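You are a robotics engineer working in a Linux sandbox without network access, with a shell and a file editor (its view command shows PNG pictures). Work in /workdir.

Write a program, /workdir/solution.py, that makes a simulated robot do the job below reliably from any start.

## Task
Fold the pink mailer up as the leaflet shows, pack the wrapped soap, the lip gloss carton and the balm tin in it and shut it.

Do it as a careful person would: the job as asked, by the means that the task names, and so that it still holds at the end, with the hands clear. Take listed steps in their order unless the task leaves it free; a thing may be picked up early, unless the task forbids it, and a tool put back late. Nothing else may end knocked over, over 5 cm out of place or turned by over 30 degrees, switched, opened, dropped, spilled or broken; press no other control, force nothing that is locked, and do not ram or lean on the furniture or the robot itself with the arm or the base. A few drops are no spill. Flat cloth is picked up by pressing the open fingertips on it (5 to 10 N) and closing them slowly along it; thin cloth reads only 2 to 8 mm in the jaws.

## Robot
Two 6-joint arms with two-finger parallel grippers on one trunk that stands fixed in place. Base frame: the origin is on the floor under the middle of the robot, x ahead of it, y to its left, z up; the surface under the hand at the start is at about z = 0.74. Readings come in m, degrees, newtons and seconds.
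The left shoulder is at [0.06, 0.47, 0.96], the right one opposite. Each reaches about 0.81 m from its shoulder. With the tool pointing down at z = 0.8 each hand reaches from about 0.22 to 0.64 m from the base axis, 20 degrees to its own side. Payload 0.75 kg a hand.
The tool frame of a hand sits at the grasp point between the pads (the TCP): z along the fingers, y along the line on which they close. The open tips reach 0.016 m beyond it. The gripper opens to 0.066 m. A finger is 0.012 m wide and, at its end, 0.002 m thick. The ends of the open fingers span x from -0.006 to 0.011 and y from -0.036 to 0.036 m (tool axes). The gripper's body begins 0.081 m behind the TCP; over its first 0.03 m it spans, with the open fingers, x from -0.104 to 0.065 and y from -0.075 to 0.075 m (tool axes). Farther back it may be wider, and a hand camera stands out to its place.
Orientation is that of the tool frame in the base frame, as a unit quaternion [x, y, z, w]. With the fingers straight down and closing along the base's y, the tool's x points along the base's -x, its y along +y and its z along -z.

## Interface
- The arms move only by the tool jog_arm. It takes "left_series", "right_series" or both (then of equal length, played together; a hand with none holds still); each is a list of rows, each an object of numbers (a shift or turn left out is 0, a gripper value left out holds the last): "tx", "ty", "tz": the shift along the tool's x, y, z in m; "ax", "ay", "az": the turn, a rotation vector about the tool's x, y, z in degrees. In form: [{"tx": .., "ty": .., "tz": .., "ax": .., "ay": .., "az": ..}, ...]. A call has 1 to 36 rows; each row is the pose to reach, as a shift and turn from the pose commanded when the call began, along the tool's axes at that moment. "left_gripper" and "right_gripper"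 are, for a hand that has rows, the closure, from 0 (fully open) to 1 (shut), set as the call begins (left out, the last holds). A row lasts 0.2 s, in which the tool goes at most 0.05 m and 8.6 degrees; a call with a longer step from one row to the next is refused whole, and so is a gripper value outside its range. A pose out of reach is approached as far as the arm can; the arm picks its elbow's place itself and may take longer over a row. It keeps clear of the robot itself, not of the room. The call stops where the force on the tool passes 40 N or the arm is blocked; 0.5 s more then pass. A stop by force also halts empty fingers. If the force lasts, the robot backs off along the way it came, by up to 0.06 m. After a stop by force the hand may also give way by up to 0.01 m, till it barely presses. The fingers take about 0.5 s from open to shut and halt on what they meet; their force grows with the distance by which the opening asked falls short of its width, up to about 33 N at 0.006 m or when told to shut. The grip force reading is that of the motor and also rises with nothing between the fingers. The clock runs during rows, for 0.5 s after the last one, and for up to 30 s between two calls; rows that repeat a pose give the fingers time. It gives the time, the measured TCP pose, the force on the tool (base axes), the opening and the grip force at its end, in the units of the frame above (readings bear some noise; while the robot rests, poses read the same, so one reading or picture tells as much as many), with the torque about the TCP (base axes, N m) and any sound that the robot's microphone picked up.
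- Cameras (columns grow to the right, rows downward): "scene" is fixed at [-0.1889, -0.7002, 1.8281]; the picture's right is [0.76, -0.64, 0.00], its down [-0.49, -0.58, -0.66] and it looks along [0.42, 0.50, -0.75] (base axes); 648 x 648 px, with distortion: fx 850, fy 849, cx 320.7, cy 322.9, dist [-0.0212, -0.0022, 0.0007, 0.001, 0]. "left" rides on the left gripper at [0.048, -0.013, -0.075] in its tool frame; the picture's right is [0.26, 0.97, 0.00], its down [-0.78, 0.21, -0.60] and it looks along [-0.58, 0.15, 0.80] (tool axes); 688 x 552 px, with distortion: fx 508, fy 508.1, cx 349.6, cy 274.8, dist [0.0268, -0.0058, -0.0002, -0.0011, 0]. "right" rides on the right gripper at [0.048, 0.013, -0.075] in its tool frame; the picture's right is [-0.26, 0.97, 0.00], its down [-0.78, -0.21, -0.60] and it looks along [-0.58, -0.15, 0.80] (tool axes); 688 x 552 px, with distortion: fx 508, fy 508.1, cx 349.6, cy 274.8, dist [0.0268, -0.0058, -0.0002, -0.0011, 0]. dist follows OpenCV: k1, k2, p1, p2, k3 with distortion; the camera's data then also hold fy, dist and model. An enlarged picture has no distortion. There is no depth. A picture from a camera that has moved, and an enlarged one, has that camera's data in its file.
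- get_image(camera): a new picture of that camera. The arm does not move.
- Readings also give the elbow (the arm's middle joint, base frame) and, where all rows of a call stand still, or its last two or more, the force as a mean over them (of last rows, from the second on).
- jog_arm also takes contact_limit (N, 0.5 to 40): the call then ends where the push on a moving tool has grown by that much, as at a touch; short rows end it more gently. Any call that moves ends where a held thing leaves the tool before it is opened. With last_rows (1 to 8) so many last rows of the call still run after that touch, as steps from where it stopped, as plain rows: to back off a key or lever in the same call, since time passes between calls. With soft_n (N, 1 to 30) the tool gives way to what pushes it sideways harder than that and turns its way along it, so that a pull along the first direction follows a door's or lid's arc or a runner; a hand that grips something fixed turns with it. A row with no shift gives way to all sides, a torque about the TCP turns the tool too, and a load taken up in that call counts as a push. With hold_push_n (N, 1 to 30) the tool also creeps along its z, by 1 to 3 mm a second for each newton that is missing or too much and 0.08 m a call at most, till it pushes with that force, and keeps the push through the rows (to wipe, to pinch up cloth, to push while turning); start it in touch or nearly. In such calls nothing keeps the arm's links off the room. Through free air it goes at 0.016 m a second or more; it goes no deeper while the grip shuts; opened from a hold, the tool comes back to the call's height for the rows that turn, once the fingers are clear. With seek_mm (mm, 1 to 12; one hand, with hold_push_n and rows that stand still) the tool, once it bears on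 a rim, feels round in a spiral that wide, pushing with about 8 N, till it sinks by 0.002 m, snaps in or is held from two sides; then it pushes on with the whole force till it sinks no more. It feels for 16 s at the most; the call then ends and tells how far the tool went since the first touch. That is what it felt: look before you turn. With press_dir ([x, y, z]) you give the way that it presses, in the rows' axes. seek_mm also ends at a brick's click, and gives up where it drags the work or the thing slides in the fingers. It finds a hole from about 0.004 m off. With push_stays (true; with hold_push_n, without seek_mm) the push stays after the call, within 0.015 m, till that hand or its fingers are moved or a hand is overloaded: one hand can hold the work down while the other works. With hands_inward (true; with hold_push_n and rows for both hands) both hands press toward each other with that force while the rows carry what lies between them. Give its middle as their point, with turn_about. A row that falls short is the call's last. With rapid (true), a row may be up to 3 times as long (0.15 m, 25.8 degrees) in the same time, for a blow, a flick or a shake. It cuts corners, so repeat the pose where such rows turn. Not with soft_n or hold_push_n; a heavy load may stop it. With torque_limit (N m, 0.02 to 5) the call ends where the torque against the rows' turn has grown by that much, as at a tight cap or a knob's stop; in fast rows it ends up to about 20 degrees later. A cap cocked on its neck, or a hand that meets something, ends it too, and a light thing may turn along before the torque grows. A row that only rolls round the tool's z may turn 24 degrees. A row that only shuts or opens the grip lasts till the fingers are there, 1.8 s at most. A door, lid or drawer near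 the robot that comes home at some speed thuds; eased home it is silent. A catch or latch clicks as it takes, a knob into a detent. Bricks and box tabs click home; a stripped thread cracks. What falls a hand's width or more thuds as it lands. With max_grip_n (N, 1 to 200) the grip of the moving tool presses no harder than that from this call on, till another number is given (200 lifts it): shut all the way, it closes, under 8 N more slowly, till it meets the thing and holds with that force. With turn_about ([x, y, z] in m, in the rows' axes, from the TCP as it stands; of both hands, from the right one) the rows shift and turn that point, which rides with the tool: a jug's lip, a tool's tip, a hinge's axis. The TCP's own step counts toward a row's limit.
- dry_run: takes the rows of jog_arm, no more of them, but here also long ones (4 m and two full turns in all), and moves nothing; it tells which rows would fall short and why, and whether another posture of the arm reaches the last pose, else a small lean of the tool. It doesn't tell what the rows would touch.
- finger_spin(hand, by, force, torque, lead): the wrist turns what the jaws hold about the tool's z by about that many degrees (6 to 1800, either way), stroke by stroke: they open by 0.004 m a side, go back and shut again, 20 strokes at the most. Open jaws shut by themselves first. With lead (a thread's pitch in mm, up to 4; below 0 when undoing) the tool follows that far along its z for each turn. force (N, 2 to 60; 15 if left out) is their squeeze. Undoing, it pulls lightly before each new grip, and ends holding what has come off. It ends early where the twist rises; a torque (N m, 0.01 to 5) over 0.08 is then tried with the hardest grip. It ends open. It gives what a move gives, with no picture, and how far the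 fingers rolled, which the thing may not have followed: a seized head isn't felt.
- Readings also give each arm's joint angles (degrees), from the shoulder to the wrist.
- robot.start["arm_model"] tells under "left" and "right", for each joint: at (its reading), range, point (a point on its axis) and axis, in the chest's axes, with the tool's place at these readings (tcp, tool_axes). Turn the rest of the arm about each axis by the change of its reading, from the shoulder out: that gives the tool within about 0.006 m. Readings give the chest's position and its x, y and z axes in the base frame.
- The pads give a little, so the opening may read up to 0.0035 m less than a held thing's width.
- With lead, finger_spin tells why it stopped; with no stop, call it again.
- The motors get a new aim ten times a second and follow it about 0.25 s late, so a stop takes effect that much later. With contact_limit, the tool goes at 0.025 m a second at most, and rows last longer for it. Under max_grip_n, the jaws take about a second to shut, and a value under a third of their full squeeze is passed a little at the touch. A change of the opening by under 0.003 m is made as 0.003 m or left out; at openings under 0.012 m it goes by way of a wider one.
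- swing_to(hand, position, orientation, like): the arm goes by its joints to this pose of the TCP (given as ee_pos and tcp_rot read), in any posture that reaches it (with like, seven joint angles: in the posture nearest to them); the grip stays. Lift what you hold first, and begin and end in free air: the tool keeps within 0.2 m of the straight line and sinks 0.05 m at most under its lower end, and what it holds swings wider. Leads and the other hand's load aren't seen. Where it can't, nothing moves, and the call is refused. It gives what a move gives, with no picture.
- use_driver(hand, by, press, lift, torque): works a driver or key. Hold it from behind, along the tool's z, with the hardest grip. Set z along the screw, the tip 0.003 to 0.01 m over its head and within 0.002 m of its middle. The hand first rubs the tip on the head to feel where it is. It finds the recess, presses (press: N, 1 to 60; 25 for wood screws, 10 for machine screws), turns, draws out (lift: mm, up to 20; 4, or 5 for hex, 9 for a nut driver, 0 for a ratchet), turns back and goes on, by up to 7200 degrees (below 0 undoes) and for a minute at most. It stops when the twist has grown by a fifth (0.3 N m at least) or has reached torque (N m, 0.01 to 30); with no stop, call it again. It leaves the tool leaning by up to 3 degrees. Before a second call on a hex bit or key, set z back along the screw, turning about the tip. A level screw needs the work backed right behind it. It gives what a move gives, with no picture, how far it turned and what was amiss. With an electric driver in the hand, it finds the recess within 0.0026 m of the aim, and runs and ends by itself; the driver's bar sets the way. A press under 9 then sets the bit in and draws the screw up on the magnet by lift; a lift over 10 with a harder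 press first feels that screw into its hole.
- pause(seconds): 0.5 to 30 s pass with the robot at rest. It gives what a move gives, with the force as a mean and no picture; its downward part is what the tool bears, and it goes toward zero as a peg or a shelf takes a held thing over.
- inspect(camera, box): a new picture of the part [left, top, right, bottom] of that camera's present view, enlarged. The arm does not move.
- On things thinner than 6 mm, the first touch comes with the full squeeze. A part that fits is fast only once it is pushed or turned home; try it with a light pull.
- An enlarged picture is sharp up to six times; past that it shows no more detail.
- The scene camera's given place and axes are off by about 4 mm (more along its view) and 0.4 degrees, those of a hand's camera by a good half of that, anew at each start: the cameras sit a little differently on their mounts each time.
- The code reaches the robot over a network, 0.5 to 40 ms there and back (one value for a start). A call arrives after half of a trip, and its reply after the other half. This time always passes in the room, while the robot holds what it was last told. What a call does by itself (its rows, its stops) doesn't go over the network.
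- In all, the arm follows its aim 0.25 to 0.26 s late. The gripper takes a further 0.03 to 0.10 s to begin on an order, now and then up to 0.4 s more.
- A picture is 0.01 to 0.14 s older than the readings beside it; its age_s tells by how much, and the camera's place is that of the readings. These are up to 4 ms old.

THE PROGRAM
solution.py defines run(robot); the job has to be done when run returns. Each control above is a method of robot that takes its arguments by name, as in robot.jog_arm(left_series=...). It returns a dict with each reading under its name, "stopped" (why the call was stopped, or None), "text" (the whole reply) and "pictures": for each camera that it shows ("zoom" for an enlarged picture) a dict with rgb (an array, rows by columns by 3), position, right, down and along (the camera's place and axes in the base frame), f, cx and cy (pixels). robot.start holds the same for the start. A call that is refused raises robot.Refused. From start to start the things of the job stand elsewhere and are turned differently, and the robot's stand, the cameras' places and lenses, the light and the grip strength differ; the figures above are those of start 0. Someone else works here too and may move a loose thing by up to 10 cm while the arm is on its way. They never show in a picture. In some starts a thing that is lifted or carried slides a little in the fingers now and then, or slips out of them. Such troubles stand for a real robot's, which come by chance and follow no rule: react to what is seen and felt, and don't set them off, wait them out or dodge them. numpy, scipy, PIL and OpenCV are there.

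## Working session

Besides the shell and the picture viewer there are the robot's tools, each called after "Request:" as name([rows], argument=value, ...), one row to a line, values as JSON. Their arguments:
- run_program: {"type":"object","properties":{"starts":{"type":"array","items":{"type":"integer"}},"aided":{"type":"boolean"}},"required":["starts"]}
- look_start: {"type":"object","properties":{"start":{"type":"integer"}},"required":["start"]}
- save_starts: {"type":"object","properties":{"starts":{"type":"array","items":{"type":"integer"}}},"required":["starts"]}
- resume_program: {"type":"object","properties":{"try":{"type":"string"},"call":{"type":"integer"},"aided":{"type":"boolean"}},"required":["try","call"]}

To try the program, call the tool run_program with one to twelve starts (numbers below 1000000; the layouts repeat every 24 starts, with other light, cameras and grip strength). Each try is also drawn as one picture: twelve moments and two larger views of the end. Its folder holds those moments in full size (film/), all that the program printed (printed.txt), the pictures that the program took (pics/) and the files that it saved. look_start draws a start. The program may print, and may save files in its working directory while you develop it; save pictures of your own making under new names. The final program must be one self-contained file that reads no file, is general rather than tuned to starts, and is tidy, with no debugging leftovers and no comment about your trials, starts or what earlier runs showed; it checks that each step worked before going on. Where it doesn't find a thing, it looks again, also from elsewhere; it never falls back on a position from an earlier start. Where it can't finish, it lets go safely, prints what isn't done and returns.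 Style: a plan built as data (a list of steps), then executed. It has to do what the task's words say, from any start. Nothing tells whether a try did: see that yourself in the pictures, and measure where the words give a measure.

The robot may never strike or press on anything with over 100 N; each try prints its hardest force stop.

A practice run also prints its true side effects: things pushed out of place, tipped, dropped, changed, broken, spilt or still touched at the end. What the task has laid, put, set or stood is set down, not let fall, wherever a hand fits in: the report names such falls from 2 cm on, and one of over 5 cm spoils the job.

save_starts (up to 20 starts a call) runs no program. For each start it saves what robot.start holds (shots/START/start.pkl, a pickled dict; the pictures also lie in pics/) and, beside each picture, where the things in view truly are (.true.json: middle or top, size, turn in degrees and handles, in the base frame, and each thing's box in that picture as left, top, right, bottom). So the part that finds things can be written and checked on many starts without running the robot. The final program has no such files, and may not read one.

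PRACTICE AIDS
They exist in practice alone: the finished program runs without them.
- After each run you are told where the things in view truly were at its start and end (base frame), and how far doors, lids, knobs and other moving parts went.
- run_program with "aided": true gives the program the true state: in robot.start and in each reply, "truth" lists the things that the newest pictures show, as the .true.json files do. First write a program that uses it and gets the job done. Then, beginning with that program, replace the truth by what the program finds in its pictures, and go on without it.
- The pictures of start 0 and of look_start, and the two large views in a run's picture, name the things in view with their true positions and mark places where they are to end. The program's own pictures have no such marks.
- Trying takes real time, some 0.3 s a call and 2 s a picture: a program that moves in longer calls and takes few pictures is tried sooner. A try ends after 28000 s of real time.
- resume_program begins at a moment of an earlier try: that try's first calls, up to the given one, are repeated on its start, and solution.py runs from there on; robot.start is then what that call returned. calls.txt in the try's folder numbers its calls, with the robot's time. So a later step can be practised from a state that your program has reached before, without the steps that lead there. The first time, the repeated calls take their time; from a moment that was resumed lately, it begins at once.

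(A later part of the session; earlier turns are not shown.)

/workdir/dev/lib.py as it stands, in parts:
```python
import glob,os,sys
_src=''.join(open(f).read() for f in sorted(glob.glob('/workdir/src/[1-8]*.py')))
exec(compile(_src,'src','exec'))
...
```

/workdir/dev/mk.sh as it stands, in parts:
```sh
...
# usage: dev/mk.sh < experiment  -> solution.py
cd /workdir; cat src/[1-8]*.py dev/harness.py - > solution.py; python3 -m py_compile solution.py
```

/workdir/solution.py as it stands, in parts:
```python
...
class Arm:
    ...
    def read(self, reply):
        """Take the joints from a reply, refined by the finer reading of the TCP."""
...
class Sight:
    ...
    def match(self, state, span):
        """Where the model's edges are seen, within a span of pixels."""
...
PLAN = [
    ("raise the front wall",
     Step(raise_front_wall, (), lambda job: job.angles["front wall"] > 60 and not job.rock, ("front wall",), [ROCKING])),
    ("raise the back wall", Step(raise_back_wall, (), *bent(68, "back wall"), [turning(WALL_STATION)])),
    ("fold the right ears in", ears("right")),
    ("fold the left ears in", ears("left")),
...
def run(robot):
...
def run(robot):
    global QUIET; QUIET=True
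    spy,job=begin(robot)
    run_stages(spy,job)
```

```bash
cd /workdir; cat src/47_ways.py src/55_job.py src/70_plan.py; cat dev/harness.py
```

```text
# ---------------------------------------------------------------- ways through free air

BOARD_Y, BOARD_Z, CLEARANCE = -0.02, 0.765, 0.025
LEAST_ROOM = (0.585, 0.65)


def free_bounds(blank):
    """How far ahead and aside the room counts as free; the leaflet stands behind the blank."""
    return np.maximum(LEAST_ROOM, blank[:2, 3] + (0.275, 0.53))


def room_gap(arm, balls, bounds):
    """The gap between an arm's balls and the robot's stand, its shoulder and the bounds of the room."""
    x, y, z, radius = np.moveaxis(balls, -1, 0)
    shoulder = np.hypot(x - arm.shoulder[0], y - arm.shoulder[1]) - 0.085
    shoulder[..., 1 - FOREARM_BALLS:] = 1
    gaps = np.maximum(x - STAND_X, z - STAND_Z), shoulder, bounds[0] + 0.25 * (z - TABLE) - x, bounds[1] - abs(y)
    return (np.min(gaps, 0) - radius).min(-1)


def work_gap(balls, panels, others):
    """The gap between balls and the table, the board, the mailer's panels and other balls."""
    centres, radius = balls[..., :3], balls[..., 3]
    gaps = [centres[..., 2] - TABLE, np.maximum(centres[..., 1] - BOARD_Y, centres[..., 2] - BOARD_Z),
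            (np.linalg.norm(centres[..., None, :] - others[:, :3], axis=-1) - others[:, 3]).min(-1)]
    for name, T in panels.items():
        points, sides = apply(inv(T), centres), PANEL_SIDES[name]
        beside = np.maximum((points[..., :2] @ sides[:, :2].T + sides[:, 2]).max(-1), 0)
        gaps.append(np.hypot(beside, points[..., 2] - CARD / 2) - CARD / 2)
    return (np.min(gaps, 0) - radius).min(-1)


def find_way(arm, goal, gap, middle):
    """Poses that lead a hand to a goal by even turns of its joints, as clear as the way's ends allow.

    The gaps are a function of rows of joint angles; detours lead up and away from the given middle."""
    ends, stops = [arm.tool(arm.aim), goal], [parked(arm.name)]
    for T in ends:
        away = unit((T[:3, 3] - middle) * (1, 1, 0) + 1e-6)
        upright = facing(np.degrees(np.arctan2(*(T[:3, 3] - arm.shoulder)[1::-1])), 0)
        upright = upright @ turn(EZ, yaw_of(upright.T @ T[:3, :3]))
        for draw, out in ((0, 0), (0.04, 0), (0.08, 0), (0.03, 0.05)):
            for rise, share in ((0, 0), (0.05, 0), (0.11, 0), (0.11, 0.5), (0.19, 0), (0.19, 0.7)):
                place = T[:3, 3] - draw * T[:3, 2] + out * away + rise * EZ
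                stops.append(pose(blend(T, pose(upright), share)[:3, :3], place))
    stops = ends + [T for T in stops if arm.margin(T) > 6 and arm.solve(T)[2] < 150]
    joints = np.array([arm.aim] + [arm.solve(T) for T in stops[1:]])
    lengths = np.linalg.norm((joints[:, None] - joints) * (7, 7, 6, 2.5, 3.5, 1.5), axis=2) * MM
    costs, tested, at_ends = lengths + 0.03, np.zeros(lengths.shape, bool), gap(joints[:2])
    for _ in range(300):
        before, way = dijkstra(costs, indices=0, return_predecessors=True)[1], [1]
        while way[0]:
            way.insert(0, before[way[0]])
        legs = [leg for leg in zip(way, way[1:]) if not tested[leg]]
        if not legs:
            break
        for i, j in legs:
            rows = np.linspace(joints[i], joints[j], int(lengths[i, j] / 0.02) + 3)
            places = np.array([arm.tool(q)[:3, 3] for q in rows])
            allowed = [at + 0.2 * np.linalg.norm(places - T[:3, 3], axis=1)[:, None] for at, T in zip(at_ends, ends)]
            lack = np.maximum(np.minimum(CLEARANCE, np.min(allowed, 0)) - gap(rows), 0).max()
            costs[i, j] += 15 * lack + 2500 * lack ** 2
            tested[i, j] = True
    return [stops[k] for k in way[1:]]
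# ---------------------------------------------------------------- poses at the mailer
# From here on, places on the mailer are given in mm in its own frame.

def between(x, table):
    """A row of a table, interpolated at x in its first column."""
    table = np.array(table, float)
    return [np.interp(x, table[:, 0], column) for column in table.T[1:]]


def tip_corners(finger, opening):
    return np.array([(x, side * (opening / 2 + y), TIP_Z) for x in (-0.0016, 0.008) for y in (0, 0.0025)
                     for side in ((finger,) if finger else (-1, 1))])


def fingertip(point, R, finger=0, opening=0.0, toward=-EZ):
    """The tool pose in which a fingertip, coming in the given direction, just touches a point."""
    corners = tip_corners(finger, opening * MM)
    middle = corners.mean(0)
    return pose(R, np.array(point) * MM - R @ middle - toward * ((corners - middle) @ R.T @ toward).max())


def pushing(panel, angles, spot, R, finger=0, opening=0.0, gap=0.0):
    """The tool pose with a fingertip on a panel's outer face, and the way that it pushes."""
    T = panel_poses(angles)[panel]
    return fingertip(apply(T, np.array([*spot, -gap]) * MM) / MM, R, finger, opening, T[:3, 2]), T[:3, 2]


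def pinching(panel, angles, along, height, roll, lean=0.0):
    """The tool pose with a panel between the jaws, their tips at a height above its crease."""
    _, point, out, _ = PANELS[panel]
    R = turn(EZ, lean) @ facing(np.degrees(np.arctan2(-out[1], -out[0])), 90, roll)
    tips = point + (out * height + abs(out[[1, 0, 2]]) * along) * MM
    return panel_poses(angles)[panel] @ pose(R, tips - R @ tip(0))


def up(mm):
    return shift(z=mm * MM)


def back(T, mm):
    """A tool pose drawn back along the fingers."""
    return T @ shift(z=-mm * MM)


class Job:
    """The rig, what is known of the mailer, and moves given in the mailer's frame."""

    def __init__(self, rig, blank, camera):
        self.rig, self.box, self.rock, self.camera = rig, blank, 0.0, camera
        self.bounds = free_bounds(blank)
        self.angles = {name: 0.0 for name in PANELS if name != "floor"}
        self.loose = {name for name in self.angles if not name.endswith(("outer wall", "wall top", "inner wall"))}
        self.locked, self.lifted, self.packed, self.touched = set(), set(), set(), False
        self.watched, self.last_seen = (), self.state()

    def lock(self, side):
        """A side has clicked home, which fixes its walls and ears."""
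        fixed = {f"{side} {name}": angle for name, angle in (
            ("outer wall", 90), ("wall top", 90), ("inner wall", 90), ("front ear", 90), ("back ear", 90))}
        self.angles.update(fixed, **{"front wall": 87, "back wall": 88})
        self.loose -= set(fixed)
        self.locked.add(side)

    # ---- looking

    def state(self):
        return dict(self.angles, x=self.box[0, 3], y=self.box[1, 3], yaw=yaw_of(self.box), rock=self.rock)

    def panels(self):
        return dict(zip(PANELS, placed_panels(self.state())))

    def scene_sight(self, margin=0.1):
        corners = np.vstack([apply(T, np.insert(PANELS[name][3], 2, 0, 1)) for name, T in self.panels().items()])
        balls = np.vstack([arm.whole_body(arm.joints, arm.opening) for arm in self.rig.arms.values()])
        return Sight(enlarged(self.rig, self.camera, corners, margin), self.camera, balls)

    def hand_picture(self, hand):
        """A picture by a hand's camera, and that camera's pose."""
        arm = self.rig.arms[hand]
        return self.rig.picture(hand), arm.tool() @ arm.camera

    def hover(self, hand, target, away):
        """Point a hand's camera at a place from as steeply above as the arm allows."""
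        arm = self.rig.arms[hand]
        heading = np.degrees(np.arctan2(*(target - arm.shoulder)[1::-1]))
        poses = [pose(R, target - away * R @ arm.camera[:3, 2] - R @ arm.camera[:3, 3])
                 for R in (facing(heading, tilt) for tilt in range(-15, 50, 5))]
        self.travel(hand, max(poses, key=lambda T: min(arm.margin(T), 12)), 66)
        return self.hand_picture(hand)

    def sights(self):
        """Views of the mailer, from the scene camera and then from either hand."""
        yield self.scene_sight()
        yield self.scene_sight(0.3)
        for hand in HANDS:
            sight = Sight(*self.hover(hand, self.box[:3, 3], 0.5))
            sight.ignore_fingers(self.rig.arms[hand].camera)
            self.park(hand)
            yield sight

    def look(self):
        """Find how the mailer lies and how its creases stand, doubting the watched ones most."""
        doubtful = [name for name in self.watched if name.split()[0] not in self.locked or name in self.loose]
        best = -1
        for sight in self.sights():
            seen = sight.interpret(self.state(), self.last_seen, self.loose, doubtful)
            if sight.agreement(seen) > best:
                best, state = sight.agreement(seen), seen
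                self.seen, sight.share = (sight, state), best  # dev
            if best > 0.68:
                break
        if best < 0.5:
            raise Trouble("the mailer could not be made out")
        self.box = flat(state["x"], state["y"], state["yaw"], self.box[2, 3])
        self.angles = {name: state[name] for name in self.angles}
        self.rock = state["rock"] if state["rock"] > 8 else 0.0
        self.last_seen = self.state()

    def confirm(self):
        """Make sure that the mailer has not been moved while a hand was on its way to it."""
        sight, state = self.scene_sight(), self.state()
        seen = sight.refine(sight.locate(state, 0.13, range(-32, 33, 4)), POSE_SLACK, (12, 8, 5, 3))
        moved = np.hypot(seen["x"] - state["x"], seen["y"] - state["y"]) + 0.002 * abs(seen["yaw"] - state["yaw"])
        if moved > 0.018 and sight.merit(seen) > 1.04 * sight.merit(state):
            self.box = flat(seen["x"], seen["y"], seen["yaw"], self.box[2, 3])
            raise Trouble("the mailer was moved")

    def look_closely(self, hand):
        """Refine the flat blank's place with a hand's camera."""
        picture, camera = self.hand_picture(hand)
        seen, match = fit_blank(picture, inv(camera) @ self.box, slack=(0.003, 0.01), spans=(35, 20, 10, 5, 3))
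        if len(match[0]) > 25:
            middle = match[0].mean(0)
            self.box = self.box @ shift((apply(inv(self.box) @ camera @ seen, middle) - middle)[0])

    # ---- moving

    def place(self, station):
        return flat(np.interp(self.bounds[0], (0.585, 0.675), station[:2]), *station[2:], self.box[2, 3])

    def lies_at(self, station):
        distance, angle = apart(self.box, self.place(station))
        return distance < 0.025 and angle < 8

    def ease(self, hand, poses, box=None):
        """How well a hand gets to poses: its least margin, in degrees to the joints' limits or in mm to the room."""
        arm, box = self.rig.arms[hand], self.box if box is None else box
        margin = min(arm.margin(box @ T) for T in poses)
        if margin < 0:
            return margin
        joints = np.array([arm.solve(box @ T) for T in poses])
        return min(margin, 162 - joints[:, 2].max(), room_gap(arm, np.array([*map(arm.body, joints)]), self.bounds).min() / MM + 12)

    def miss(self, hand):
        """How far a hand is from where it was sent, in mm along the base's axes."""
        arm = self.rig.arms[hand]
        return (arm.tool()[:3, 3] - arm.tool(arm.aim)[:3, 3]) / MM

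    def check_place(self, hand, within):
        if np.linalg.norm(self.miss(hand)) > within:
            raise Trouble(f"something is in the {hand} hand's way")

    def take(self, hand, thing):
        """Shut a hand on the card."""
        self.check_place(hand, 12)
        self.jaws(hand, 0)
        self.check_grip(hand, thing)

    def check_grip(self, hand, thing, least=0.8, most=7):
        if not least < self.rig.arms[hand].opening / MM < most:
            raise Trouble(f"the {hand} hand has no hold of the {thing}")

    def at(self, hand):
        arm = self.rig.arms[hand]
        return inv(self.box) @ arm.tool(arm.aim)

    def bearing(self, hand, u=0, v=0):
        """The heading from a hand's shoulder to a place."""
        way = apply(self.box, (u * MM, v * MM, 0)) - self.rig.arms[hand].shoulder
        return np.degrees(np.arctan2(way[1], way[0])) - yaw_of(self.box)

    def travel(self, hand, goal, opening=None):
        """Take a hand through free air to a pose in the base frame."""
        def gap(rows):
            balls = np.array([arm.body(q, width) for q in rows])
            return np.column_stack([room_gap(arm, balls, self.bounds), work_gap(balls, panels, other.body(other.aim, other.opening))])
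        arm, other, panels = self.rig.arms[hand], self.rig.arms[OTHER[hand]], self.panels()
        width = arm.opening if opening is None else opening * MM
        self.rig.reach(hand, goal)
        if not self.rig.glide({hand: find_way(arm, goal, gap, self.box[:3, 3])}, jaws={} if opening is None else {hand: width}):
            raise Trouble(f"the {hand} hand was stopped on its way")
        self.check_place(hand, 14)

    def go(self, hand, T, opening=None):
        self.travel(hand, self.box @ T, opening)
        if not self.touched:
            self.confirm()

    def reach_through(self, hand, *poses, **options):
        """Go straight through poses in the base frame."""
        if not self.rig.line({hand: poses}, **options):
            raise Trouble(f"the {hand} hand was stopped")

    def carry(self, grips, way, **options):
        """Take the mailer through poses, with hands that hold it as given."""
        self.move({hand: [inv(self.box) @ T @ grip for T in way] for hand, grip in grips.items()}, **options)
        self.box = way[-1]

    def move(self, ways, forces=None, **options):
        forces = {hand: np.broadcast_to(rows, (len(ways[hand]), 3)) @ self.box[:3, :3].T for hand, rows in (forces or {}).items()}
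        self.touched = True
        if not self.rig.line({hand: [self.box @ T for T in way] for hand, way in ways.items()}, forces=forces, **options):
            raise Trouble(f"the {' and '.join(ways)} hand was stopped")

    def line(self, hand, *poses, forces=None, opening=None, **options):
        jaws = {} if opening is None else {hand: opening * MM}
        self.move({hand: poses}, None if forces is None else {hand: forces}, jaws=jaws, **options)

    def jaws(self, hand, opening, **options):
        return self.rig.jaws({hand: opening * MM}, **options)

    def push_through(self, hand, contacts, force, speed=0.07):
        """Follow contacts (a pose and the way that it pushes), allowing for the card's force."""
        self.line(hand, *[T for T, _ in contacts], forces=[way * force for _, way in contacts], speed=speed)

    def hold_down(self, hand, spot, R, force):
        """Pin the mailer to the table with shut fingers."""
        self.go(hand, fingertip((*spot, 40), R), opening=0)
        self.line(hand, fingertip((*spot, 9), R), free=True)
        self.line(hand, fingertip((*spot, -1), R), speed=0.02)
        self.rig.press({hand: force})

    def let_up(self, hand, height=30):
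        self.line(hand, up(4) @ self.at(hand), up(height) @ self.at(hand), forces=np.zeros(3), speed=0.12)

    def grip(self, hand, force):
        """Shut the jaws until they stand still, and tell their opening."""
        arm, before = self.rig.arms[hand], np.inf
        while before - arm.opening > MM:
< truncated lines 306-505 >
...ot isinstance(o,Rig): o.__dict__.setdefault('last_seen',o.state()); o.__dict__.setdefault('watched',())
    spy=Spy(robot,n); (o if isinstance(o,Rig) else o.rig).robot=spy
    spy.start=dict(spy.start,pictures={'scene':o.scene0})
    return spy,o
def miss(rig,h):
    a=rig.arms[h]; return (a.tool()[:3,3]-a.tool(a.aim)[:3,3])*1000
def put(R,p,point):
    return pose(R,np.asarray(p,float)-R@point)
def relook(rig,h,B,spans=(50,35,20,10,5,3)):
    a=rig.arms[h]; pic=rig.picture(h); cam=a.tool()@a.camera
    seen,match=fit_blank(pic,inv(cam)@B,slack=(0.003,0.01),spans=spans)
    N=cam@seen; e=inv(B)@N; P('relook',len(match[0]),e[:3,3]*1000,np.degrees(rotvec(e)))
    return N
def low_finger(R,d):
    return 1 if (R[:,1]@np.asarray(d,float))>0 else -1
def lowest(R,finger,opening):
    pts=np.array([(x,s*(opening/2+y),TIP_Z) for x in(-0.0016,0.008) for y in(0,0.0025) for s in((finger,) if finger else(-1,1))])
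    z=pts@R[2]; return pts[z<z.min()+0.0004].mean(0)
def hp(B,u,v,z,heading,tilt,roll=0,point=None,opening=0):
    R=facing(heading,tilt,roll)
    if point is None: point=lowest(R,0,opening)
    return B@put(R,np.array([u,v,z])*MM,point)
def bearing(rig,h,B,u,v):
    p=apply(B,(u*MM,v*MM,0))-rig.arms[h].shoulder; return np.degrees(np.arctan2(p[1],p[0]))-yaw_of(B)
def where(rig,h,B,point=None):
    a=rig.arms[h]; T=inv(B)@a.tool()
    return apply(T,lowest(T[:3,:3],0,a.opening) if point is None else point)*1000
def pinch_lift(spy,rig,B,edge,out,name,press,force,gap=4,pre=-2.2,angles=(30,),h='left',speed=0.03,verbose=True):
    L=rig.arms[h]; d=np.array([np.cos(np.radians(out)),np.sin(np.radians(out)),0]); edge=np.array([*edge,0])*MM; gap*=MM
    def Hr(roll,a,z,op):
        R=facing(out,a,roll); return B@put(R,edge+d*(gap-0.066)+(0,0,z),tip(low_finger(R,-d),op))
    roll=max((90,-90),key=lambda r:min(L.margin(Hr(r,0,0,.066)),L.margin(Hr(r,angles[-1],0,.066)))-0.01*abs(L.solve(Hr(r,0,0,.066))[5]))
    H=lambda *a:Hr(roll,*a)
    def tips():
        T=inv(B)@L.tool(); s=low_finger(T[:3,:3],-d)
        return [np.array([(p-edge)@d,p[2]])*1000 for p in (apply(T,tip(s,L.opening)),apply(T,tip(-s,L.opening)))]
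    def st(a):
        if verbose: P(a,*tips(),rig.reply[h+'_ft_force'][2],L.opening,rig.reply[h+'_grasp_force'],true_angles(spy).get(name))
    rig.glide({h:H(pre,0.04,0.066)},jaws={h:0.066}); B=relook(rig,h,B); rig.line({h:H(pre,0.008,0.066)},free=True); rig.settle(h); B=relook(rig,h,B,(10,5,3))
    z=0.003-press*MM
    rig.line({h:H(pre,z,0.066)},speed=0.012); st('down')
    op=0.066-gap-0.001
    rig.line({h:H(pre,z,op)},speed=0.012,jaws={h:0},wait=2,max_grip_n=force); st('pinch')
    for a in angles:
        rig.line({h:H(a,z,op)},speed=speed); st(a)
        if rig.reply[h+'_grasp_force']<0.8: break
    rig.line({h:H(a,z,0.066)},jaws={h:0.066},wait=1,max_grip_n=200)
    rig.line({h:H(a,0.06,0.066)}); show(spy,'up')
    return B
def fingers(rig,h,B):
    a=rig.arms[h]; T=inv(B)@a.tool(); return [apply(T,tip(s,a.opening))*1000 for s in(-1,1)]
def best_roll(rig,h,make,rolls=(90,-90)):
    a=rig.arms[h]
    def sc(r):
        Ts=make(r); Ts=[Ts] if isinstance(Ts,np.ndarray) else Ts
        m=min(a.margin(T) for T in Ts); return min(m,25)-(0.01*abs(a.solve(Ts[0])[5]) if m>-90 else 0)
    return max(rolls,key=sc)
def pinch2(spy,rig,B,edge,out,name,press=12,force=5,gap=4,pre=-2.0,angles=(10,20,30),h='left',speed=0.03,verbose=True,look=True):
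    L=rig.arms[h]; d=np.array([np.cos(np.radians(out)),np.sin(np.radians(out)),0]); edge=np.array([*edge,0])*MM; gap*=MM
    def Hr(roll,a,z,op):
        R=facing(out,a,roll); return B@put(R,edge+d*(gap-0.066)+(0,0,z),tip(low_finger(R,-d),op))
    roll=best_roll(rig,h,lambda r:[Hr(r,0,0,.066),Hr(r,angles[-1],0,.066)])
    H=lambda *a:Hr(roll,*a)
    def tips():
        T=inv(B)@L.tool(); s=low_finger(T[:3,:3],-d)
        return [np.array([(p-edge)@d,p[2]])*1000 for p in (apply(T,tip(s,L.opening)),apply(T,tip(-s,L.opening)))]
    def st(a):
        if verbose: P(a,*tips(),rig.reply[h+'_ft_force'][2],L.opening,rig.reply[h+'_grasp_force'],true_angles(spy).get(name),spy.now['pink mailer']['centre'][:2])
    rig.glide({h:H(pre,0.04,0.066)},jaws={h:0.066})
    if look: B=relook(rig,h,B)
    rig.line({h:H(pre,0.008,0.066)},free=True); rig.settle(h)
    if look: B=relook(rig,h,B,(10,5,3))
    rig.line({h:H(pre,0.001,0.066)},speed=0.012); z=tips()[0][1]*MM; rig.press({h:press}); st('down')
    op=0.066-gap-0.001
    rig.line({h:H(pre,z,op)},speed=0.012,jaws={h:0},wait=2,max_grip_n=force); st('pinch')
    for a in angles:
        rig.line({h:H(a,z,op)},speed=speed); st(a)
        if rig.reply[h+'_grasp_force']<0.8: break
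    L.push=np.zeros(3)
    rig.line({h:H(a,z+0.002,0.066)},jaws={h:0.066},wait=1,max_grip_n=200)
    rig.line({h:H(a,0.06,0.066)}); show(spy,'up')
    return B
def sp(B,u,v,z,heading,tilt,roll,opening=0.066):
    """lowest point of the lower finger at u,v,z"""
    R=facing(heading,tilt,roll); f=1 if R[2,1]<0 else -1
    return B@put(R,np.array([u,v,z])*MM,tip(f,opening)+(0,f*0.0025*(tilt>5),0))
def spw(rig,h,B):
    a=rig.arms[h]; T=inv(B)@a.tool(); f=1 if T[2,1]<0 else -1
    return apply(T,tip(f,a.opening)+(0,f*0.0025,0))*1000
def F(rig,h,B): return B[:3,:3].T@np.array(rig.reply[h+'_ft_force'])
def boxnow(spy,rig): return rig.C@true_box(spy)
def hold(rig,h,B,u,v,heading,tilt,roll,force,z=3):
    H=lambda z:hp(B,u,v,z,heading,tilt,roll)
    rig.glide({h:H(z+50)},jaws={h:0}); rig.line({h:H(z+6)},free=True); rig.line({h:H(z-4)},speed=0.02); rig.press({h:force})
def unhold(rig,h,up=0.06):
    a=rig.arms[h]; a.push=np.zeros(3); rig.line({h:shift(z=up)@a.tool(a.aim)})
def on_panel(B,name,angles,u,v,z=1.5):
    return B@panel_poses(angles)[name]@shift(u*MM,v*MM,z*MM)
def wallgrip(B,u,r,theta,roll,lean=0,dz=0):
    """tips r mm from the front hinge on the wall at angle theta; lean tilts the hand within the wall's plane (toward +u when positive)"""
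    R=facing(90,90,roll)            # fingers along +v, jaws vertical
    R=turn(EZ,lean)@R
    return shift(z=dz*MM)@B@panel_poses({'front wall':theta})['front wall']@put(R,np.array([u,-59.5-r,1.5])*MM,tip(0))
def edgegrip(B,name,angles,along,r,roll,lean=0,dz=0):
    """tips r mm from the panel's crease, fingers pointing at the crease"""
    _,point,out,_=PANELS[name]
    R=turn(EZ,lean)@facing(np.degrees(np.arctan2(-out[1],-out[0])),90,roll)
    return shift(z=dz*MM)@B@panel_poses(angles)[name]@put(R,point+out*r*MM+abs(out[[1,0,2]])*along*MM,tip(0))
def natural(rig,h,p,tilt,rolls=(0,),dh=0):
    """world tool axes heading along the arm's bearing"""
    a=rig.arms[h]; b=np.degrees(np.arctan2(*(np.asarray(p)-a.shoulder)[1::-1]))
    return facing(b+dh,tilt,rolls[0])
def drag(spy,rig,B,goal,spots={'left':(-118,90),'right':(125,0)},N=13):
    n=int(max(abs(wrap(yaw_of(goal)-yaw_of(B)))/20,np.linalg.norm(goal[:2,3]-B[:2,3])/0.08))+1
    Bs=[blend(B,goal,k/(n*4)) for k in range(n*4+1)]
    pts={h:[apply(b,np.array([*spots[h],3])*MM) for b in Bs] for h in HANDS}
    def H(h,p,dz=0):
        R=natural(rig,h,p,tilt[h]); return put(R,p+(0,0,dz*MM),lowest(R,0,0))
    tilt={}
    for h in HANDS:
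        for t in (0,10,20,30,38,45,50):
            tilt[h]=t
            if min(rig.arms[h].margin(H(h,p,dz)) for p in pts[h] for dz in(0,50))>15: break
    P('tilt',tilt)
    rig.glide({h:H(h,pts[h][0],50) for h in HANDS},jaws={h:0 for h in HANDS}); rig.line({h:H(h,pts[h][0],7) for h in HANDS},free=True)
    rig.line({h:H(h,pts[h][0],-4) for h in HANDS},speed=0.02)
    dz={h:where(rig,h,B)[2]-3 for h in HANDS}; rig.press({h:N for h in HANDS}); P('dz',dz)
    for k in range(n):
        for h in HANDS:
            d=pts[h][4*k+4]-pts[h][4*k]; rig.arms[h].push=-EZ*N+0.35*N*d/(np.linalg.norm(d)+0.004)
        rig.line({h:[H(h,p,dz[h]) for p in pts[h][4*k+1:4*k+5]] for h in HANDS},speed=0.04); show(spy,f"drag {miss(rig,'left')} {miss(rig,'right')} {F(rig,'left',B)} {F(rig,'right',B)}")
    for h in HANDS: rig.arms[h].push=np.zeros(3)
    rig.line({h:shift(z=0.07)@rig.arms[h].tool() for h in HANDS})
def touching(B,panel,angles,spot,R,finger=0,opening=0.0,off=0):
    """tool pose with a fingertip on the outer face of a panel, and the way that it pushes"""
    T=panel_poses(angles)[panel]; n=T[:3,2]; p=apply(T,np.array([*spot,-off])*MM)
    c=tip_corners(finger,opening); mid=c.mean(0); lead=((c-mid)@R.T@n).max()
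    return B@put(R,p-n*lead,mid),B[:3,:3]@n
def lerp(x,table):
    t=np.array(table,float); return [np.interp(x,t[:,0],t[:,k]) for k in range(1,t.shape[1])]
def status(spy,rig,B,tag,h='left'):
    o='right' if h=='left' else 'left'
    show(spy,f"{tag} m{B[:3,:3].T@miss(rig,h)} op{rig.arms[h].opening*1000:.0f} F{F(rig,h,B).round()} o{B[:3,:3].T@miss(rig,o)}")
LONG={short(n):n for n in PANELS}
QUIET=False
def _note(job,tag):
    spy=job.rig.robot
    if spy is None: return
    s=' '.join(f"{h[0]}:m{(job.box[:3,:3].T@miss(job.rig,h)).round()} op{job.rig.arms[h].opening*1000:.0f}" for h in HANDS)
    m=spy.now.get('pink mailer'); e=''
    if m: d=inv(job.box)@job.rig.C@flat(*m['centre'][:2],m['yaw'],TABLE); e=f"box({d[0,3]*1000:.0f},{d[1,3]*1000:.0f},{yaw_of(d):.0f},z{m['centre'][2]*1000-741:.0f},t{m['tilt']})"
    old=getattr(spy,'told',{}); now=true_angles(spy); spy.told={**old,**now}
    P(f'#{spy.n}',tag,s.replace('. ',' ').replace('.]',']'),e,' '.join(f"{n}={v:.0f}" for n,v in sorted(now.items()) if abs(v-old.get(n,0))>1.9),out=not QUIET)
Job.note=_note
def zoom_on(job,half=0.3):
    spy=job.rig.robot; p=spy.start['pictures']['scene'] if 'pictures' in spy.start and 'scene' in spy.start['pictures'] else job.scene0
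    q=apply(inv(camera_pose(p))@job.box,(0,0.04,0.05)); c=pixels(p,q); r=half*p['f']/q[2]
    return spy.inspect(camera='scene',box=[int(np.clip(x,0,648)) for x in (c[0]-r,c[1]-r,c[0]+r,c[1]+r)])['pictures']['zoom']
_look=Job.look
def draw_seen(job,name):
    sight,state=job.seen; img=sight.picture['rgb'][:,:,::-1].copy()
    _,_,at,_,rim=sight.edges(sight.seeing@placed_panels(state))
    for p,r in zip(at,rim): cv2.circle(img,(int(p[0]),int(p[1])),1,(0,255,0) if r else (255,0,0),-1)
    cv2.imwrite(name,img)
def logged_look(job):
    doubtful=job.watched
    spy=job.rig.robot; before=job.state(); import time; t0=time.process_time()
    try: _look(job)
    finally:
        if spy is not None:
            sight,state=job.seen; draw_seen(job,f'seen_{spy.n:04d}.jpg')
            pickle.dump(dict(pic={k:v for k,v in sight.picture.items() if k not in('pink','hue','light')},free=sight.free.astype(np.uint8),camera=inv(sight.seeing),before=before,after=state,doubtful=doubtful,loose=set(job.loose),C=job.rig.C,truth=spy.now),open(f'look_{spy.n:04d}.pkl','wb'))
            m=spy.now.get('pink mailer'); e=''
            if m:
                d=inv(job.box)@boxnow(spy,job.rig); e=f"err({d[0,3]*1000:.0f},{d[1,3]*1000:.0f},{yaw_of(d):.1f}) rock {job.rock:.0f}/{m['tilt']} "
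                e+=' '.join(f"{n}={job.angles[LONG[n]]:.0f}/{v:.0f}" for n,v in sorted(true_angles(spy).items()) if abs(job.angles[LONG[n]]-v)>4 or LONG[n] in doubtful)
            else: e=' '.join(f"{short(n)}={state[n]:.0f}" for n in doubtful)
            P(f'#{spy.n} LOOK {sight.share:.2f}{'' if sight.picture['rgb'].shape[0]!=552 else ' HAND'} {time.process_time()-t0:.0f}s at({state["x"]*1000:.0f},{state["y"]*1000:.0f},{state["yaw"]:.0f})',e,out=not QUIET)
Job.look=logged_look
def run_stages(spy,job,first=0,last=99):
    try:
        for k,(name,step) in list(enumerate(PLAN))[first:last]:
            achieve(job,step); save(str(k+1),spy,job)
    except Trouble as e:
        P('GAVE UP',k,name,spy.n,e); job.let_go()
    items_in_box(job); show(spy,'end')
def begin(robot):
    spy=Spy(robot); rig=Rig(spy); B,camera=survey(rig)
    if 'pink mailer' in spy.now: rig.C=B@inv(true_box(spy)); P('cal',rig.cal[0],round(rig.cal[1],2),(B[:3,3]-true_box(spy)[:3,3])*1000,B[:2,3]*1000,round(yaw_of(B)),out=not QUIET)
    else: rig.C=np.eye(4)
    job=Job(rig,B,camera); job.scene0={k:v for k,v in spy.start['pictures']['scene'].items() if k not in('pink','hue','light')}; save('0',spy,job)
    return spy,job
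def dev_packed(job,view):
    spy=job.rig.robot
    if spy is None: return
    pickle.dump(dict(pic=view[0],camera=view[1],box=job.box,C=job.rig.C,truth=spy.now),open(f'packed_{spy.n}.pkl','wb'))
    P(f'#{spy.n} PACKED',sorted(job.packed),*[f"{k}{(apply(inv(job.box)@job.rig.C,spy.now[n]['centre'])*1000).round()}{wrap(spy.now[n]['yaw']-yaw_of(job.box)-90,180):.0f}/{spy.now[n]['tilt']}" for k,n in ITEM_NAMES.items() if n in spy.now and k in job.lifted],out=not QUIET)
Job.dev_packed=dev_packed
def dev_held(job,item,grasp,tag):
    spy=job.rig.robot
    if spy is None: return
    arm=job.rig.arms['right']; pic,cam=job.hand_picture('right'); G=grasp@inv(fingertip((4,0,GRIP_HEIGHT),grasp[:3,:3]))
    s,x,y,yaw=spot(pic,grasp@arm.camera,item,np.array([*grasp[:2,3],BOARD_TOP+ITEM_HEIGHT]),(0.04,0.04),[yaw_of(grasp)])
    t=spy.now.get(ITEM_NAMES[item]); rel=(apply(inv(arm.tool())@job.rig.C,t['centre'])*1000).round() if t else None
    pickle.dump(dict(pic=pic,mount=arm.camera,grasp=grasp,rel=rel,t=t),open(f'held_{item}_{tag}_{spy.n}.pkl','wb'))
    P(f'#{spy.n} HELD',item,tag,f'{s:.2f}',(turn(EZ,180-yaw_of(grasp))[:2,:2]@(np.array([x,y])-grasp[:2,3])*1000).round(),'true',rel,t and t['tilt'],f'op{arm.opening*1000:.0f}',job.miss('right').round(),out=not QUIET)
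Job.dev_held=dev_held
ITEM_NAMES={'soap':'wrapped soap','carton':'lip gloss carton','tin':'balm tin'}
def true_find(job,item):
    spy=job.rig.robot; spy.get_image(camera='scene'); t=spy.T[ITEM_NAMES[item]]
    return *apply(job.rig.C,t['centre'])[:2],t['yaw']+yaw_of(job.rig.C)
def items_in_box(job,out=True):
    spy=job.rig.robot; spy.get_image(camera='scene')
    if 'pink mailer' not in spy.now: return
    B=true_box(spy)
    for k,n in ITEM_NAMES.items():
        t=spy.now.get(n)
        if t: P(k,(apply(inv(B),t['centre'])*1000).round(),round(wrap(t['yaw']-yaw_of(B))),t['tilt'],out=out)
def peek(job,hand,target,heading,tilt,away=0.2,roll=0,half=70):
    """put a hand camera to look at a point (mm, box frame) and take a zoom"""
    arm=job.rig.arms[hand]; R=facing(heading,tilt,roll); sight=R@arm.camera[:3,2]
    T=pose(R,np.array(target)*MM-away*sight-R@arm.camera[:3,3]); job.go(hand,T,opening=66)
def snap(job,hand,target,half=70):
    arm=job.rig.arms[hand]; p=job.rig.robot.start['pictures'][hand] if hand in job.rig.robot.start.get('pictures',{}) else dict(f=508,cx=349.6,cy=274.8)
    c=pixels(p,apply(inv(arm.tool()@arm.camera)@job.box,np.array(target)*MM))
    return job.rig.robot.inspect(camera=hand,box=[int(x) for x in (c[0]-half,c[1]-half*0.8,c[0]+half,c[1]+half*0.8)])
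def stat(job,side,t):
    spy=job.rig.robot; m=spy.now.get('pink mailer',{})
    P(spy.n,t,*[(job.box[:3,:3].T@miss(job.rig,h)).round() for h in (side,OTHER[side])],job.rig.reply[side+'_grasp_force'],round(job.rig.arms[side].opening*1000,1),{k:v for k,v in sorted(true_angles(spy).items()) if k in('bw','fw',side[0]+'wto',side[0]+'iw',side[0]+'ow')},m.get('centre'),m.get('yaw'))
```

```bash
cd /workdir; sed -n 225,270p src/55_job.py; cat src/70_plan.py; sed -n 1,60p dev/harness.py
```

```text
    def hold_down(self, hand, spot, R, force):
        """Pin the mailer to the table with shut fingers."""
        self.go(hand, fingertip((*spot, 40), R), opening=0)
        self.line(hand, fingertip((*spot, 9), R), free=True)
        self.line(hand, fingertip((*spot, -1), R), speed=0.02)
        self.rig.press({hand: force})

    def let_up(self, hand, height=30):
        self.line(hand, up(4) @ self.at(hand), up(height) @ self.at(hand), forces=np.zeros(3), speed=0.12)

    def grip(self, hand, force):
        """Shut the jaws until they stand still, and tell their opening."""
        arm, before = self.rig.arms[hand], np.inf
        while before - arm.opening > MM:
            before = arm.opening
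            self.jaws(hand, 0, max_grip_n=force, wait=4)
        return arm.opening / MM

    def park(self, *hands):
        for hand in hands:
            arm = self.rig.arms[hand]
            if apart(arm.tool(arm.aim), arm.home)[0] > 0.01:
                self.travel(hand, arm.home)

    def let_go(self):
        """Release what the hands hold, and take them away."""
        for hand in sorted(HANDS, key=lambda hand: self.rig.arms[hand].shut and self.rig.arms[hand].opening > MM):
            arm = self.rig.arms[hand]
            if apart(arm.tool(), arm.home)[0] < 0.03:
                continue
            self.rig.recover([hand])
            if arm.shut and arm.opening > MM:
                self.jaws(hand, arm.opening / MM + 22, max_grip_n=200)
            ways = [up(rise) @ back(arm.tool(arm.aim), draw) for draw, rise in ((50, 10), (30, 20), (10, 40), (0, 0))]
            self.rig.line({hand: max(ways, key=lambda T: min(arm.margin(T), 3))})
        for hand in HANDS:
            try:
                self.park(hand)
            except Trouble:
                self.rig.recover([hand])
                self.park(hand)

    def wait(self, seconds):
        self.rig.note(self.rig.robot.pause(seconds=seconds))


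# ---------------------------------------------------------------- the plan
# A step is an action with its arguments, a check of its outcome, the creases that it changes,
# and the steps whose outcome has to be there before it.

Step = namedtuple("Step", "action arguments check watched needs", defaults=((), ()))
ATTEMPTS = 7


def bent(least, *names):
    """A check that creases stand at more than an angle, and the creases to watch for it."""
    return lambda job: min(job.angles[name] for name in names) > least, names


def turning(*stations):
    """Take the mailer to the first of some stations, unless it lies at any of them."""
    return Step(turn_mailer, stations[:1], lambda job: any(map(job.lies_at, stations)))


def lifting(flap):
    return Step(lift_flap, (flap,), lambda job: job.angles[flap] + job.angles["back wall"] > 9, (flap,))


def ears(side):
    return Step(fold_ears, (side,), *bent(EAR_FOLDED, f"{side} front ear", f"{side} back ear"), [turning(EAR_STATION[side])])


def rolling(side, *stations):
    return Step(roll_side, (side,), lambda job: side in job.locked, tuple(side_angles(side, 0)), [turning(*stations)])


def winging(side):
    wing = f"{side} lid wing"
    return Step(fold_wing, (side,), lambda job: job.angles[wing] > 84 or job.angles["lid"] > 30, (wing,), [turning(ROLL_STATION)])


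def packing(item):
    return Step(pack, (item,), lambda job: item in job.packed, (), [turning(PACKING_STATION)])


FETCHING = Step(fetch_blank, (), wing_in_reach, (), [lifting(EAR)])
ROCKING = Step(rock_blank, (), lambda job: job.rock + job.angles["front wall"] > 28, ("rock", "back wall"), [FETCHING, lifting(WING)])
CREASING = Step(crease_tuck, (), *bent(45, "tuck flap"), [turning(PACKING_STATION)])

PLAN = [
    ("raise the front wall",
     Step(raise_front_wall, (), lambda job: job.angles["front wall"] > 60 and not job.rock, ("front wall",), [ROCKING])),
    ("raise the back wall", Step(raise_back_wall, (), *bent(68, "back wall"), [turning(WALL_STATION)])),
    ("fold the right ears in", ears("right")),
    ("fold the left ears in", ears("left")),
    ("straighten the lid",
     Step(straighten_lid, (), lambda job: job.angles["back wall"] > 76 and job.angles[WING] < 10, (WING,),
          [turning(EAR_STATION["left"])])),
    ("roll the right side", rolling("right", EAR_STATION["left"], ROLL_STATION)),
    ("roll the left side", rolling("left", ROLL_STATION)),
    ("fold the lid's left wing", winging("left")),
    ("fold the lid's right wing", winging("right")),
    ("pack the soap", packing("soap")),
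    ("pack the lip gloss carton", packing("carton")),
    ("pack the balm tin", packing("tin")),
    ("shut the lid",
     Step(shut_lid, (), lambda job: abs(job.angles["lid"] - 92) < 10, ("lid",),
          [winging("left"), winging("right"), CREASING, turning(PACKING_STATION)])),
]


def perform(job, step):
    """See to what a step needs, do it, look, and check its outcome."""
    for need in step.needs:
        if not need.check(job):
            perform(job, need)
    job.touched, job.watched = False, step.watched
    step.action(job, *step.arguments)
    job.park(*HANDS)
    job.look()
    job.note(f"{step.action.__name__} done")
    if not step.check(job):
        raise Trouble(f"{step.action.__name__.replace('_', ' ')} did not come out right")


def achieve(job, step):
    """Perform a step; after trouble, let go, look and take up from what is seen."""
    for attempt in range(ATTEMPTS):
        try:
            if attempt:
                job.let_go()
                job.look()
            if not attempt or not step.check(job):
                perform(job, step)
            return
        except (Trouble, job.rig.robot.Refused) as trouble:
            print(f"Trouble: {trouble}.")
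            job.note(f"TROUBLE {trouble}")
    raise Trouble("a step failed again and again")


def run(robot):
    job, left_to_do = None, list(PLAN)
    try:
        rig = Rig(robot)
        job = Job(rig, *survey(rig))
        while left_to_do:
            achieve(job, left_to_do[0][1])
            left_to_do.pop(0)
        print("The mailer is folded, packed and shut.")
    except (Trouble, robot.Refused) as trouble:
        print(f"Stopped, as {trouble}. Not done: {', '.join(name for name, _ in left_to_do)}.")
        if job:
            with suppress(Trouble, robot.Refused):
                job.let_go()
# ------------------------------------------------ development harness
import pickle, json, os, copy
np.set_printoptions(suppress=True, linewidth=200, precision=1)
class Spy:
    def __init__(s, robot, n=0):
        s._r=robot; s.n=n; s.start=robot.start; s.Refused=robot.Refused; s.T={}; s.told={}; s.log=[]; s._take(robot.start)
    def _take(s,r):
        s.now={t['name']:t for t in r.get('truth',[])}; s.T.update(s.now)
    def __getattr__(s,k):
        f=getattr(s._r,k)
        def g(**kw):
            s.n+=1
            try: r=f(**kw)
            except s.Refused as e:
                s.n-=1; P('REFUSED',s.n,k,kw.get('hand'),str(e)[:300],out=not QUIET); raise
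            s._take(r)
            if r.get('stopped'): P('STOP',s.n,r['stopped'][:90],out=not QUIET)
            odd=[l[:260] for l in r.get('text','').split('\n') if not l.startswith(('time_s','left_','right_','chest','left joints','right joints','taken','truth','stopped','stops so far'))]
            if odd and k!='inspect': P('NOTE',s.n,odd,out=not QUIET)
            return r
        return g
LOG=open('log.txt','w')
def P(*a,out=True):
    if out: print(*a)
    print(*a,file=LOG,flush=True)
def short(n): return ''.join(w[0] if w not in('wing','top','tuck') else w[:2] for w in n.replace('pink mailer ','').split())
def true_angles(spy): return {short(n):v['now'] for n,v in spy.now.items() if 'now' in v}
def show(spy,tag='',out=True):
    m=spy.now.get('pink mailer')
    P(f'#{spy.n}',tag,(m['centre'],m['yaw'],m['tilt']) if m else None,' '.join(f"{n}={v:.0f}" for n,v in sorted(true_angles(spy).items()) if abs(v)>0.9),out=out)
def true_box(spy):
    t=spy.now; m=t['pink mailer']
    loc={'right outer wall':(0.094,0),'left outer wall':(-0.094,0),'front wall':(0,-0.0595),'back wall':(0,0.0595)}
    A=[(0,0)];Bp=[m['centre'][:2]]
    for k,v in loc.items():
        if 'pink mailer '+k in t: A.append(v);Bp.append(t['pink mailer '+k]['pivot'][:2])
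    A=np.array(A);Bp=np.array(Bp);a=A-A.mean(0);b=Bp-Bp.mean(0)
    yaw=np.degrees(np.arctan2((a[:,0]*b[:,1]-a[:,1]*b[:,0]).sum(),(a*b).sum())) if len(A)>3 else m['yaw']
    return flat(*(Bp.mean(0)-turn(EZ,yaw)[:2,:2]@A.mean(0)),yaw,0.74)
def save(name,spy,obj):
    rig=obj if isinstance(obj,Rig) else obj.rig
    r=rig.robot; rig.robot=None; rep=rig.reply; rig.reply={k:v for k,v in rep.items() if k!='pictures'}
    def plain(o):
        if isinstance(o,(Rig,Arm)) or type(o).__name__ in('Job','Mailer'): return ('OBJ',type(o).__name__,{k:plain(v) for k,v in o.__dict__.items() if k!='seen'})
        if isinstance(o,dict): return {k:plain(v) for k,v in o.items()}
        return o
    pickle.dump((spy.n,plain(obj)),open(f'ck_{name}.pkl','wb')); rig.robot=r; rig.reply=rep
    P('CK',name,spy.n,out=False)
def load(path,robot=None):
    n,o=pickle.load(open('/workdir/runs/'+path,'rb'))
    def build(o):
        if isinstance(o,tuple) and len(o)==3 and isinstance(o[0],str) and o[0]=='OBJ':
            x=object.__new__(globals()[o[1]]); x.__dict__.update({k:build(v) for k,v in o[2].items()}); return x
        if isinstance(o,dict): return {k:build(v) for k,v in o.items()}
        return o
    o=build(o)
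    if robot is None: return o
    rig=(o if isinstance(o,Rig) else o.rig); rig.__dict__.setdefault('adrift',set())
    if not isinstance(o,Rig): o.__dict__.setdefault('last_seen',o.state()); o.__dict__.setdefault('watched',())
    spy=Spy(robot,n); (o if isinstance(o,Rig) else o.rig).robot=spy
```

```bash
cd /workdir; cat src/48_items.py src/50_survey.py; ls runs | tail -14; ls runs/086_start2 | head -50
```

```text
# ---------------------------------------------------------------- finding the things to pack

def oblong(length, width):
    return np.array([(-1, -1), (1, -1), (1, 1), (-1, 1)]) * (length / 2, width / 2) * MM


ITEM_OUTLINES = {"soap": oblong(75, 48), "carton": oblong(95, 22),
                 "tin": 24 * MM * np.array([turn(EZ, angle)[:2, 0] for angle in range(0, 360, 15)])}
ITEM_HEIGHT, BOARD_TOP = 18 * MM, TABLE + 6 * MM


def likeness(picture, item):
    """From -1 to 1, how much each pixel looks like an item; glare turns any of them white."""
    def rise(x, low, high):
        return np.clip((x - low) / (high - low), 0, 1)
    smooth = cv2.GaussianBlur(picture["rgb"].astype(np.float32), (0, 0), 0.8) + 8
    red, blue = np.log(smooth[..., 0] / smooth[..., 1]), np.log(smooth[..., 2] / smooth[..., 1])
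    light = smooth.max(2) / np.percentile(smooth.max(2), 92)
    white = rise(blue, -0.29, -0.2) * rise(red, 0.3, 0.22) * rise(light, 0.5, 0.68)
    green = rise(red, 0.03, -0.04) * rise(blue + red, -0.08, -0.16) * rise(light, 0.12, 0.2)
    purple = rise(blue - 0.6 * red, -0.03, 0.04) * rise(red, 0.06, 0.16)
    alike = {"soap": np.maximum(green, white * (1 - purple)), "carton": np.maximum(purple, white * (1 - green)),
             "tin": white * (1 - np.maximum(green, purple))}[item]
    return (2 * cv2.morphologyEx(alike, cv2.MORPH_CLOSE, np.ones((5, 5))) - 1).astype(np.float32)


def spot(picture, camera, item, middle, reach, yaws):
    """The best place for an item's top within a reach (x, y) of a middle: how sure it is (up to 1), x, y and yaw."""
    step = max(reach) / 130 + 0.6 * MM
    half, counts = int(0.075 / step), (np.array(reach) / step).astype(int)
    grid = np.stack(np.meshgrid(*[np.arange(-n - half, n + half + 1) * step for n in counts], [0], indexing="ij"), -1)[:, :, 0]
    seen = apply(inv(camera), middle + grid)
    at = pixels(picture, seen)
    view = sample(likeness(picture, item), at) * (in_view(picture, at) & (seen[..., 2] > 0.02))
    way = camera[:3, 3] - middle
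    foot = way[:2] / way[2] * ITEM_HEIGHT * (item != "tin")
    best = (-1, *middle[:2], 0)
    for yaw in yaws[:1] if item == "tin" else yaws:
        top = ITEM_OUTLINES[item] @ turn(EZ, yaw)[:2, :2].T
        shapes = np.zeros((2, 2 * half + 1, 2 * half + 1), np.float32)
        for shape, corners in zip(shapes, (top, np.vstack([top, top + foot]))):
            cv2.fillConvexPoly(shape, cv2.convexHull(np.round((corners / step + half)[:, ::-1] * 16).astype(np.int32)), 1, shift=4)
        inside, ring = shapes.sum(0), (cv2.distanceTransform((1 - shapes[1]).astype(np.uint8), cv2.DIST_L2, 3) < 0.009 / step) - shapes[1]
        fit = cv2.matchTemplate(view, (inside / inside.sum() - ring / ring.sum()) / 2, cv2.TM_CCORR)
        place = np.array(np.unravel_index(fit.argmax(), fit.shape))
        best = max(best, (fit.max(), *(middle[:2] + (place - counts) * step), yaw))
    return best


# ---------------------------------------------------------------- getting to know the place

def survey_poses(arm, blank, chance, count=6):
    """Poses of varied joint angles from which a hand's camera sees the flat blank, in the order of a short tour."""
    def roomy(T):
        if arm.margin(T) < 8 or arm.solve(T)[2] > 142:
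            return False
        balls = arm.body(arm.solve(T)) - (0, 0, 0.03, 0)
        return room_gap(arm, balls, free_bounds(blank)) > 0.03 and (balls[:, 2] - balls[:, 3]).min() > TABLE + 0.04

    def distance(q, others):
        return min(np.linalg.norm((q - other) * (1.5, 1.5, 1.5, 1, 1.5, 0.5)) for other in others)
    options = []
    for _ in range(3000):
        u, v, swing, tilt, roll, away = chance.uniform((-0.09, -0.04, -50, 0, -100, 0.21), (0.09, 0.13, 50, 55, 100, 0.42))
        target = apply(blank, (u, v, 0))
        R = facing(np.degrees(np.arctan2(*(target - arm.shoulder)[1::-1])) + swing, tilt, roll)
        sight = R @ arm.camera[:3, 2]
        T = pose(R, target - away * sight - R @ arm.camera[:3, 3])
        if sight[2] < -0.6 and roomy(T) and abs(arm.solve(T)[3]) < 75:
            options.append((arm.solve(T), away))
    tour, chosen = [arm.solve(parked(arm.name))], [np.mean([q for q, _ in options], 0)] if options else []
    for _ in range(min(count, len(options))):
        chosen.append(max(options, key=lambda option: distance(option[0], chosen) / option[1] ** 1.5)[0])
    chosen = chosen[1:]
    while chosen:
        tour.append(chosen.pop(int(np.argmin([distance(q, tour[-1:]) for q in chosen]))))
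    return [arm.tool(q) for q in tour[1:]]


def enlarged(rig, camera, points, margin):
    """An enlarged scene picture of some points and a margin round them."""
    whole = rig.robot.start["pictures"]["scene"]
    seen, size = apply(inv(camera), points), len(whole["rgb"])
    at = pixels(whole, seen)
    side = min(np.ptp(at, axis=0).max() + 2 * margin * whole["f"] / seen[:, 2].mean(), size)
    corner = np.clip((at.min(0) + at.max(0) - side) / 2, 0, size - side)
    return rig.robot.inspect(camera="scene", box=[int(x) for x in (*corner, *(corner + side))])["pictures"]["zoom"]


def blank_in_scene(rig):
    """The flat blank's pose as the scene camera has it; the hands get out of the way if they hide it."""
    for attempt in range(3):
        rig.glide({name: shift(0.07 * (2 * attempt - 3), -0.05 * arm.sense, 0.05) @ parked(name) if attempt else arm.home
                   for name, arm in rig.arms.items()})
        blank, share = find_blank(rig.picture("scene"))
        if share > 0.2:
            return blank
    raise Trouble("the flat mailer was not found")


def hand_views(rig, arm, blank, chance):
    """Views of the flat blank by a hand's camera, whose mount is measured on the way."""
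    pictures, views = [], []
    for T in survey_poses(arm, blank, chance):
        rig.glide({arm.name: T})
        pictures.append(rig.picture(arm.name))
        seen, match = fit_blank(pictures[-1], inv(arm.tool() @ arm.camera) @ blank)
        if len(match[0]) > 60:
            views.append((arm, arm.joints - arm.offset, seen, match))
    if pictures:
        arm.camera = fit_mount(pictures, arm.camera)
    rig.glide({arm.name: parked(arm.name)})
    return views


def survey(rig):
    """Calibrate both arms and all cameras on the flat blank; give its pose and the scene camera's."""
    chance, camera = np.random.default_rng(0), camera_pose(rig.robot.start["pictures"]["scene"])
    rough = blank_in_scene(rig)
    for _ in range(4):
        rig.glide({name: parked(name) for name in HANDS})
        views = [hand_views(rig, arm, rough, chance) for arm in rig.arms.values()]
        before, rough = rough, blank_in_scene(rig)
        distance, angle = apart(before, rough)
        if distance > 0.003 or angle > 1 or min(map(len, views)) < 4:
            continue
        blank, offsets, spread = calibrate(rig.arms, sum(views, []), rough)
        for name, arm in rig.arms.items():
            change = offsets[name] - arm.offset
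            arm.offset, arm.aim, arm.joints = offsets[name], arm.aim + change, arm.joints + change
        rig.cal = (len(sum(views, [])), spread)  # dev
        if spread < 1:
            picture = enlarged(rig, camera, apply(rough, np.insert(OUTLINE, 2, 0, 1)), 0.02)
            seen, _ = fit_blank(picture, inv(camera) @ rough, slack=(0.003, 0.005), spans=(7, 4, 3))
            return blank, flat(*blank[:2, 3], yaw_of(blank), TABLE) @ inv(seen)
    raise Trouble("the arms could not be calibrated on the flat mailer")


084_start9
085_start9
086_start11
086_start12
086_start19
086_start2
086_start20
086_start21
086_start22
086_start23
086_start6
086_start7
086_start8
086_start9
calls.txt
ck_0.pkl
ck_1.pkl
ck_2.pkl
ck_3.pkl
ck_4.pkl
ck_5.pkl
film
film.png
log.txt
look_0053.pkl
look_0073.pkl
look_0084.pkl
look_0099.pkl
look_0110.pkl
look_0131.pkl
look_0141.pkl
look_0164.pkl
look_0181.pkl
look_0274.pkl
look_0275.pkl
look_0360.pkl
look_0361.pkl
look_0446.pkl
look_0447.pkl
look_0532.pkl
look_0533.pkl
look_0620.pkl
look_0621.pkl
look_0706.pkl
look_0707.pkl
look_0794.pkl
pics
printed.txt
seen_0053.jpg
seen_0073.jpg
seen_0084.jpg
seen_0099.jpg
seen_0110.jpg
seen_0131.jpg
seen_0141.jpg
seen_0164.jpg
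seen_0181.jpg
seen_0274.jpg
seen_0275.jpg
seen_0360.jpg
seen_0361.jpg
seen_0446.jpg
seen_0447.jpg
seen_0532.jpg
```

```bash
cd /workdir; cat > dev/clean.py <<'EOF'
import re,glob,subprocess
text=open('/workdir/src/00_head.txt').read()+''.join(open(f).read() for f in sorted(glob.glob('/workdir/src/[1-8]*.py')))
lines=[l for l in text.split('\n') if not l.rstrip().endswith('# dev') and not re.match(r'\s*job\.note\(',l)]
text='\n'.join(lines)
text=re.sub(r'\n+(# -{20,})',r'\n\n\n\1',text)
text=re.sub(r'\n{4,}','\n\n\n',text).rstrip()+'\n'
open('/workdir/solution.py','w').write(text)
subprocess.run(['python3','-m','py_compile','/workdir/solution.py'],check=True)
print(len(text.split('\n')),'lines')
EOF
cat > src/00_head.txt <<'EOF'
"""Folds the pink mailer, packs the soap, the lip gloss carton and the balm tin in it, and shuts it.

The arms and cameras are first calibrated on the flat blank. The steps of PLAN (at the end of this file)
are then performed one by one; after each, a model of the mailer is fitted to a picture to check it.
"""
EOF
python3 dev/clean.py; grep -n "note(\|dev" solution.py; cp solution.py /workdir/dev/fallback1.py
```

```text
2023 lines
269:        self.note(robot.start)
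275:    def note(self, reply):
285:            self.note(self.robot.swing_to(hand=name, position=command[:3, 3].tolist(),
308:            self.note(self.robot.jog_arm(**call))
1384:        self.rig.note(self.rig.robot.pause(seconds=seconds))
```

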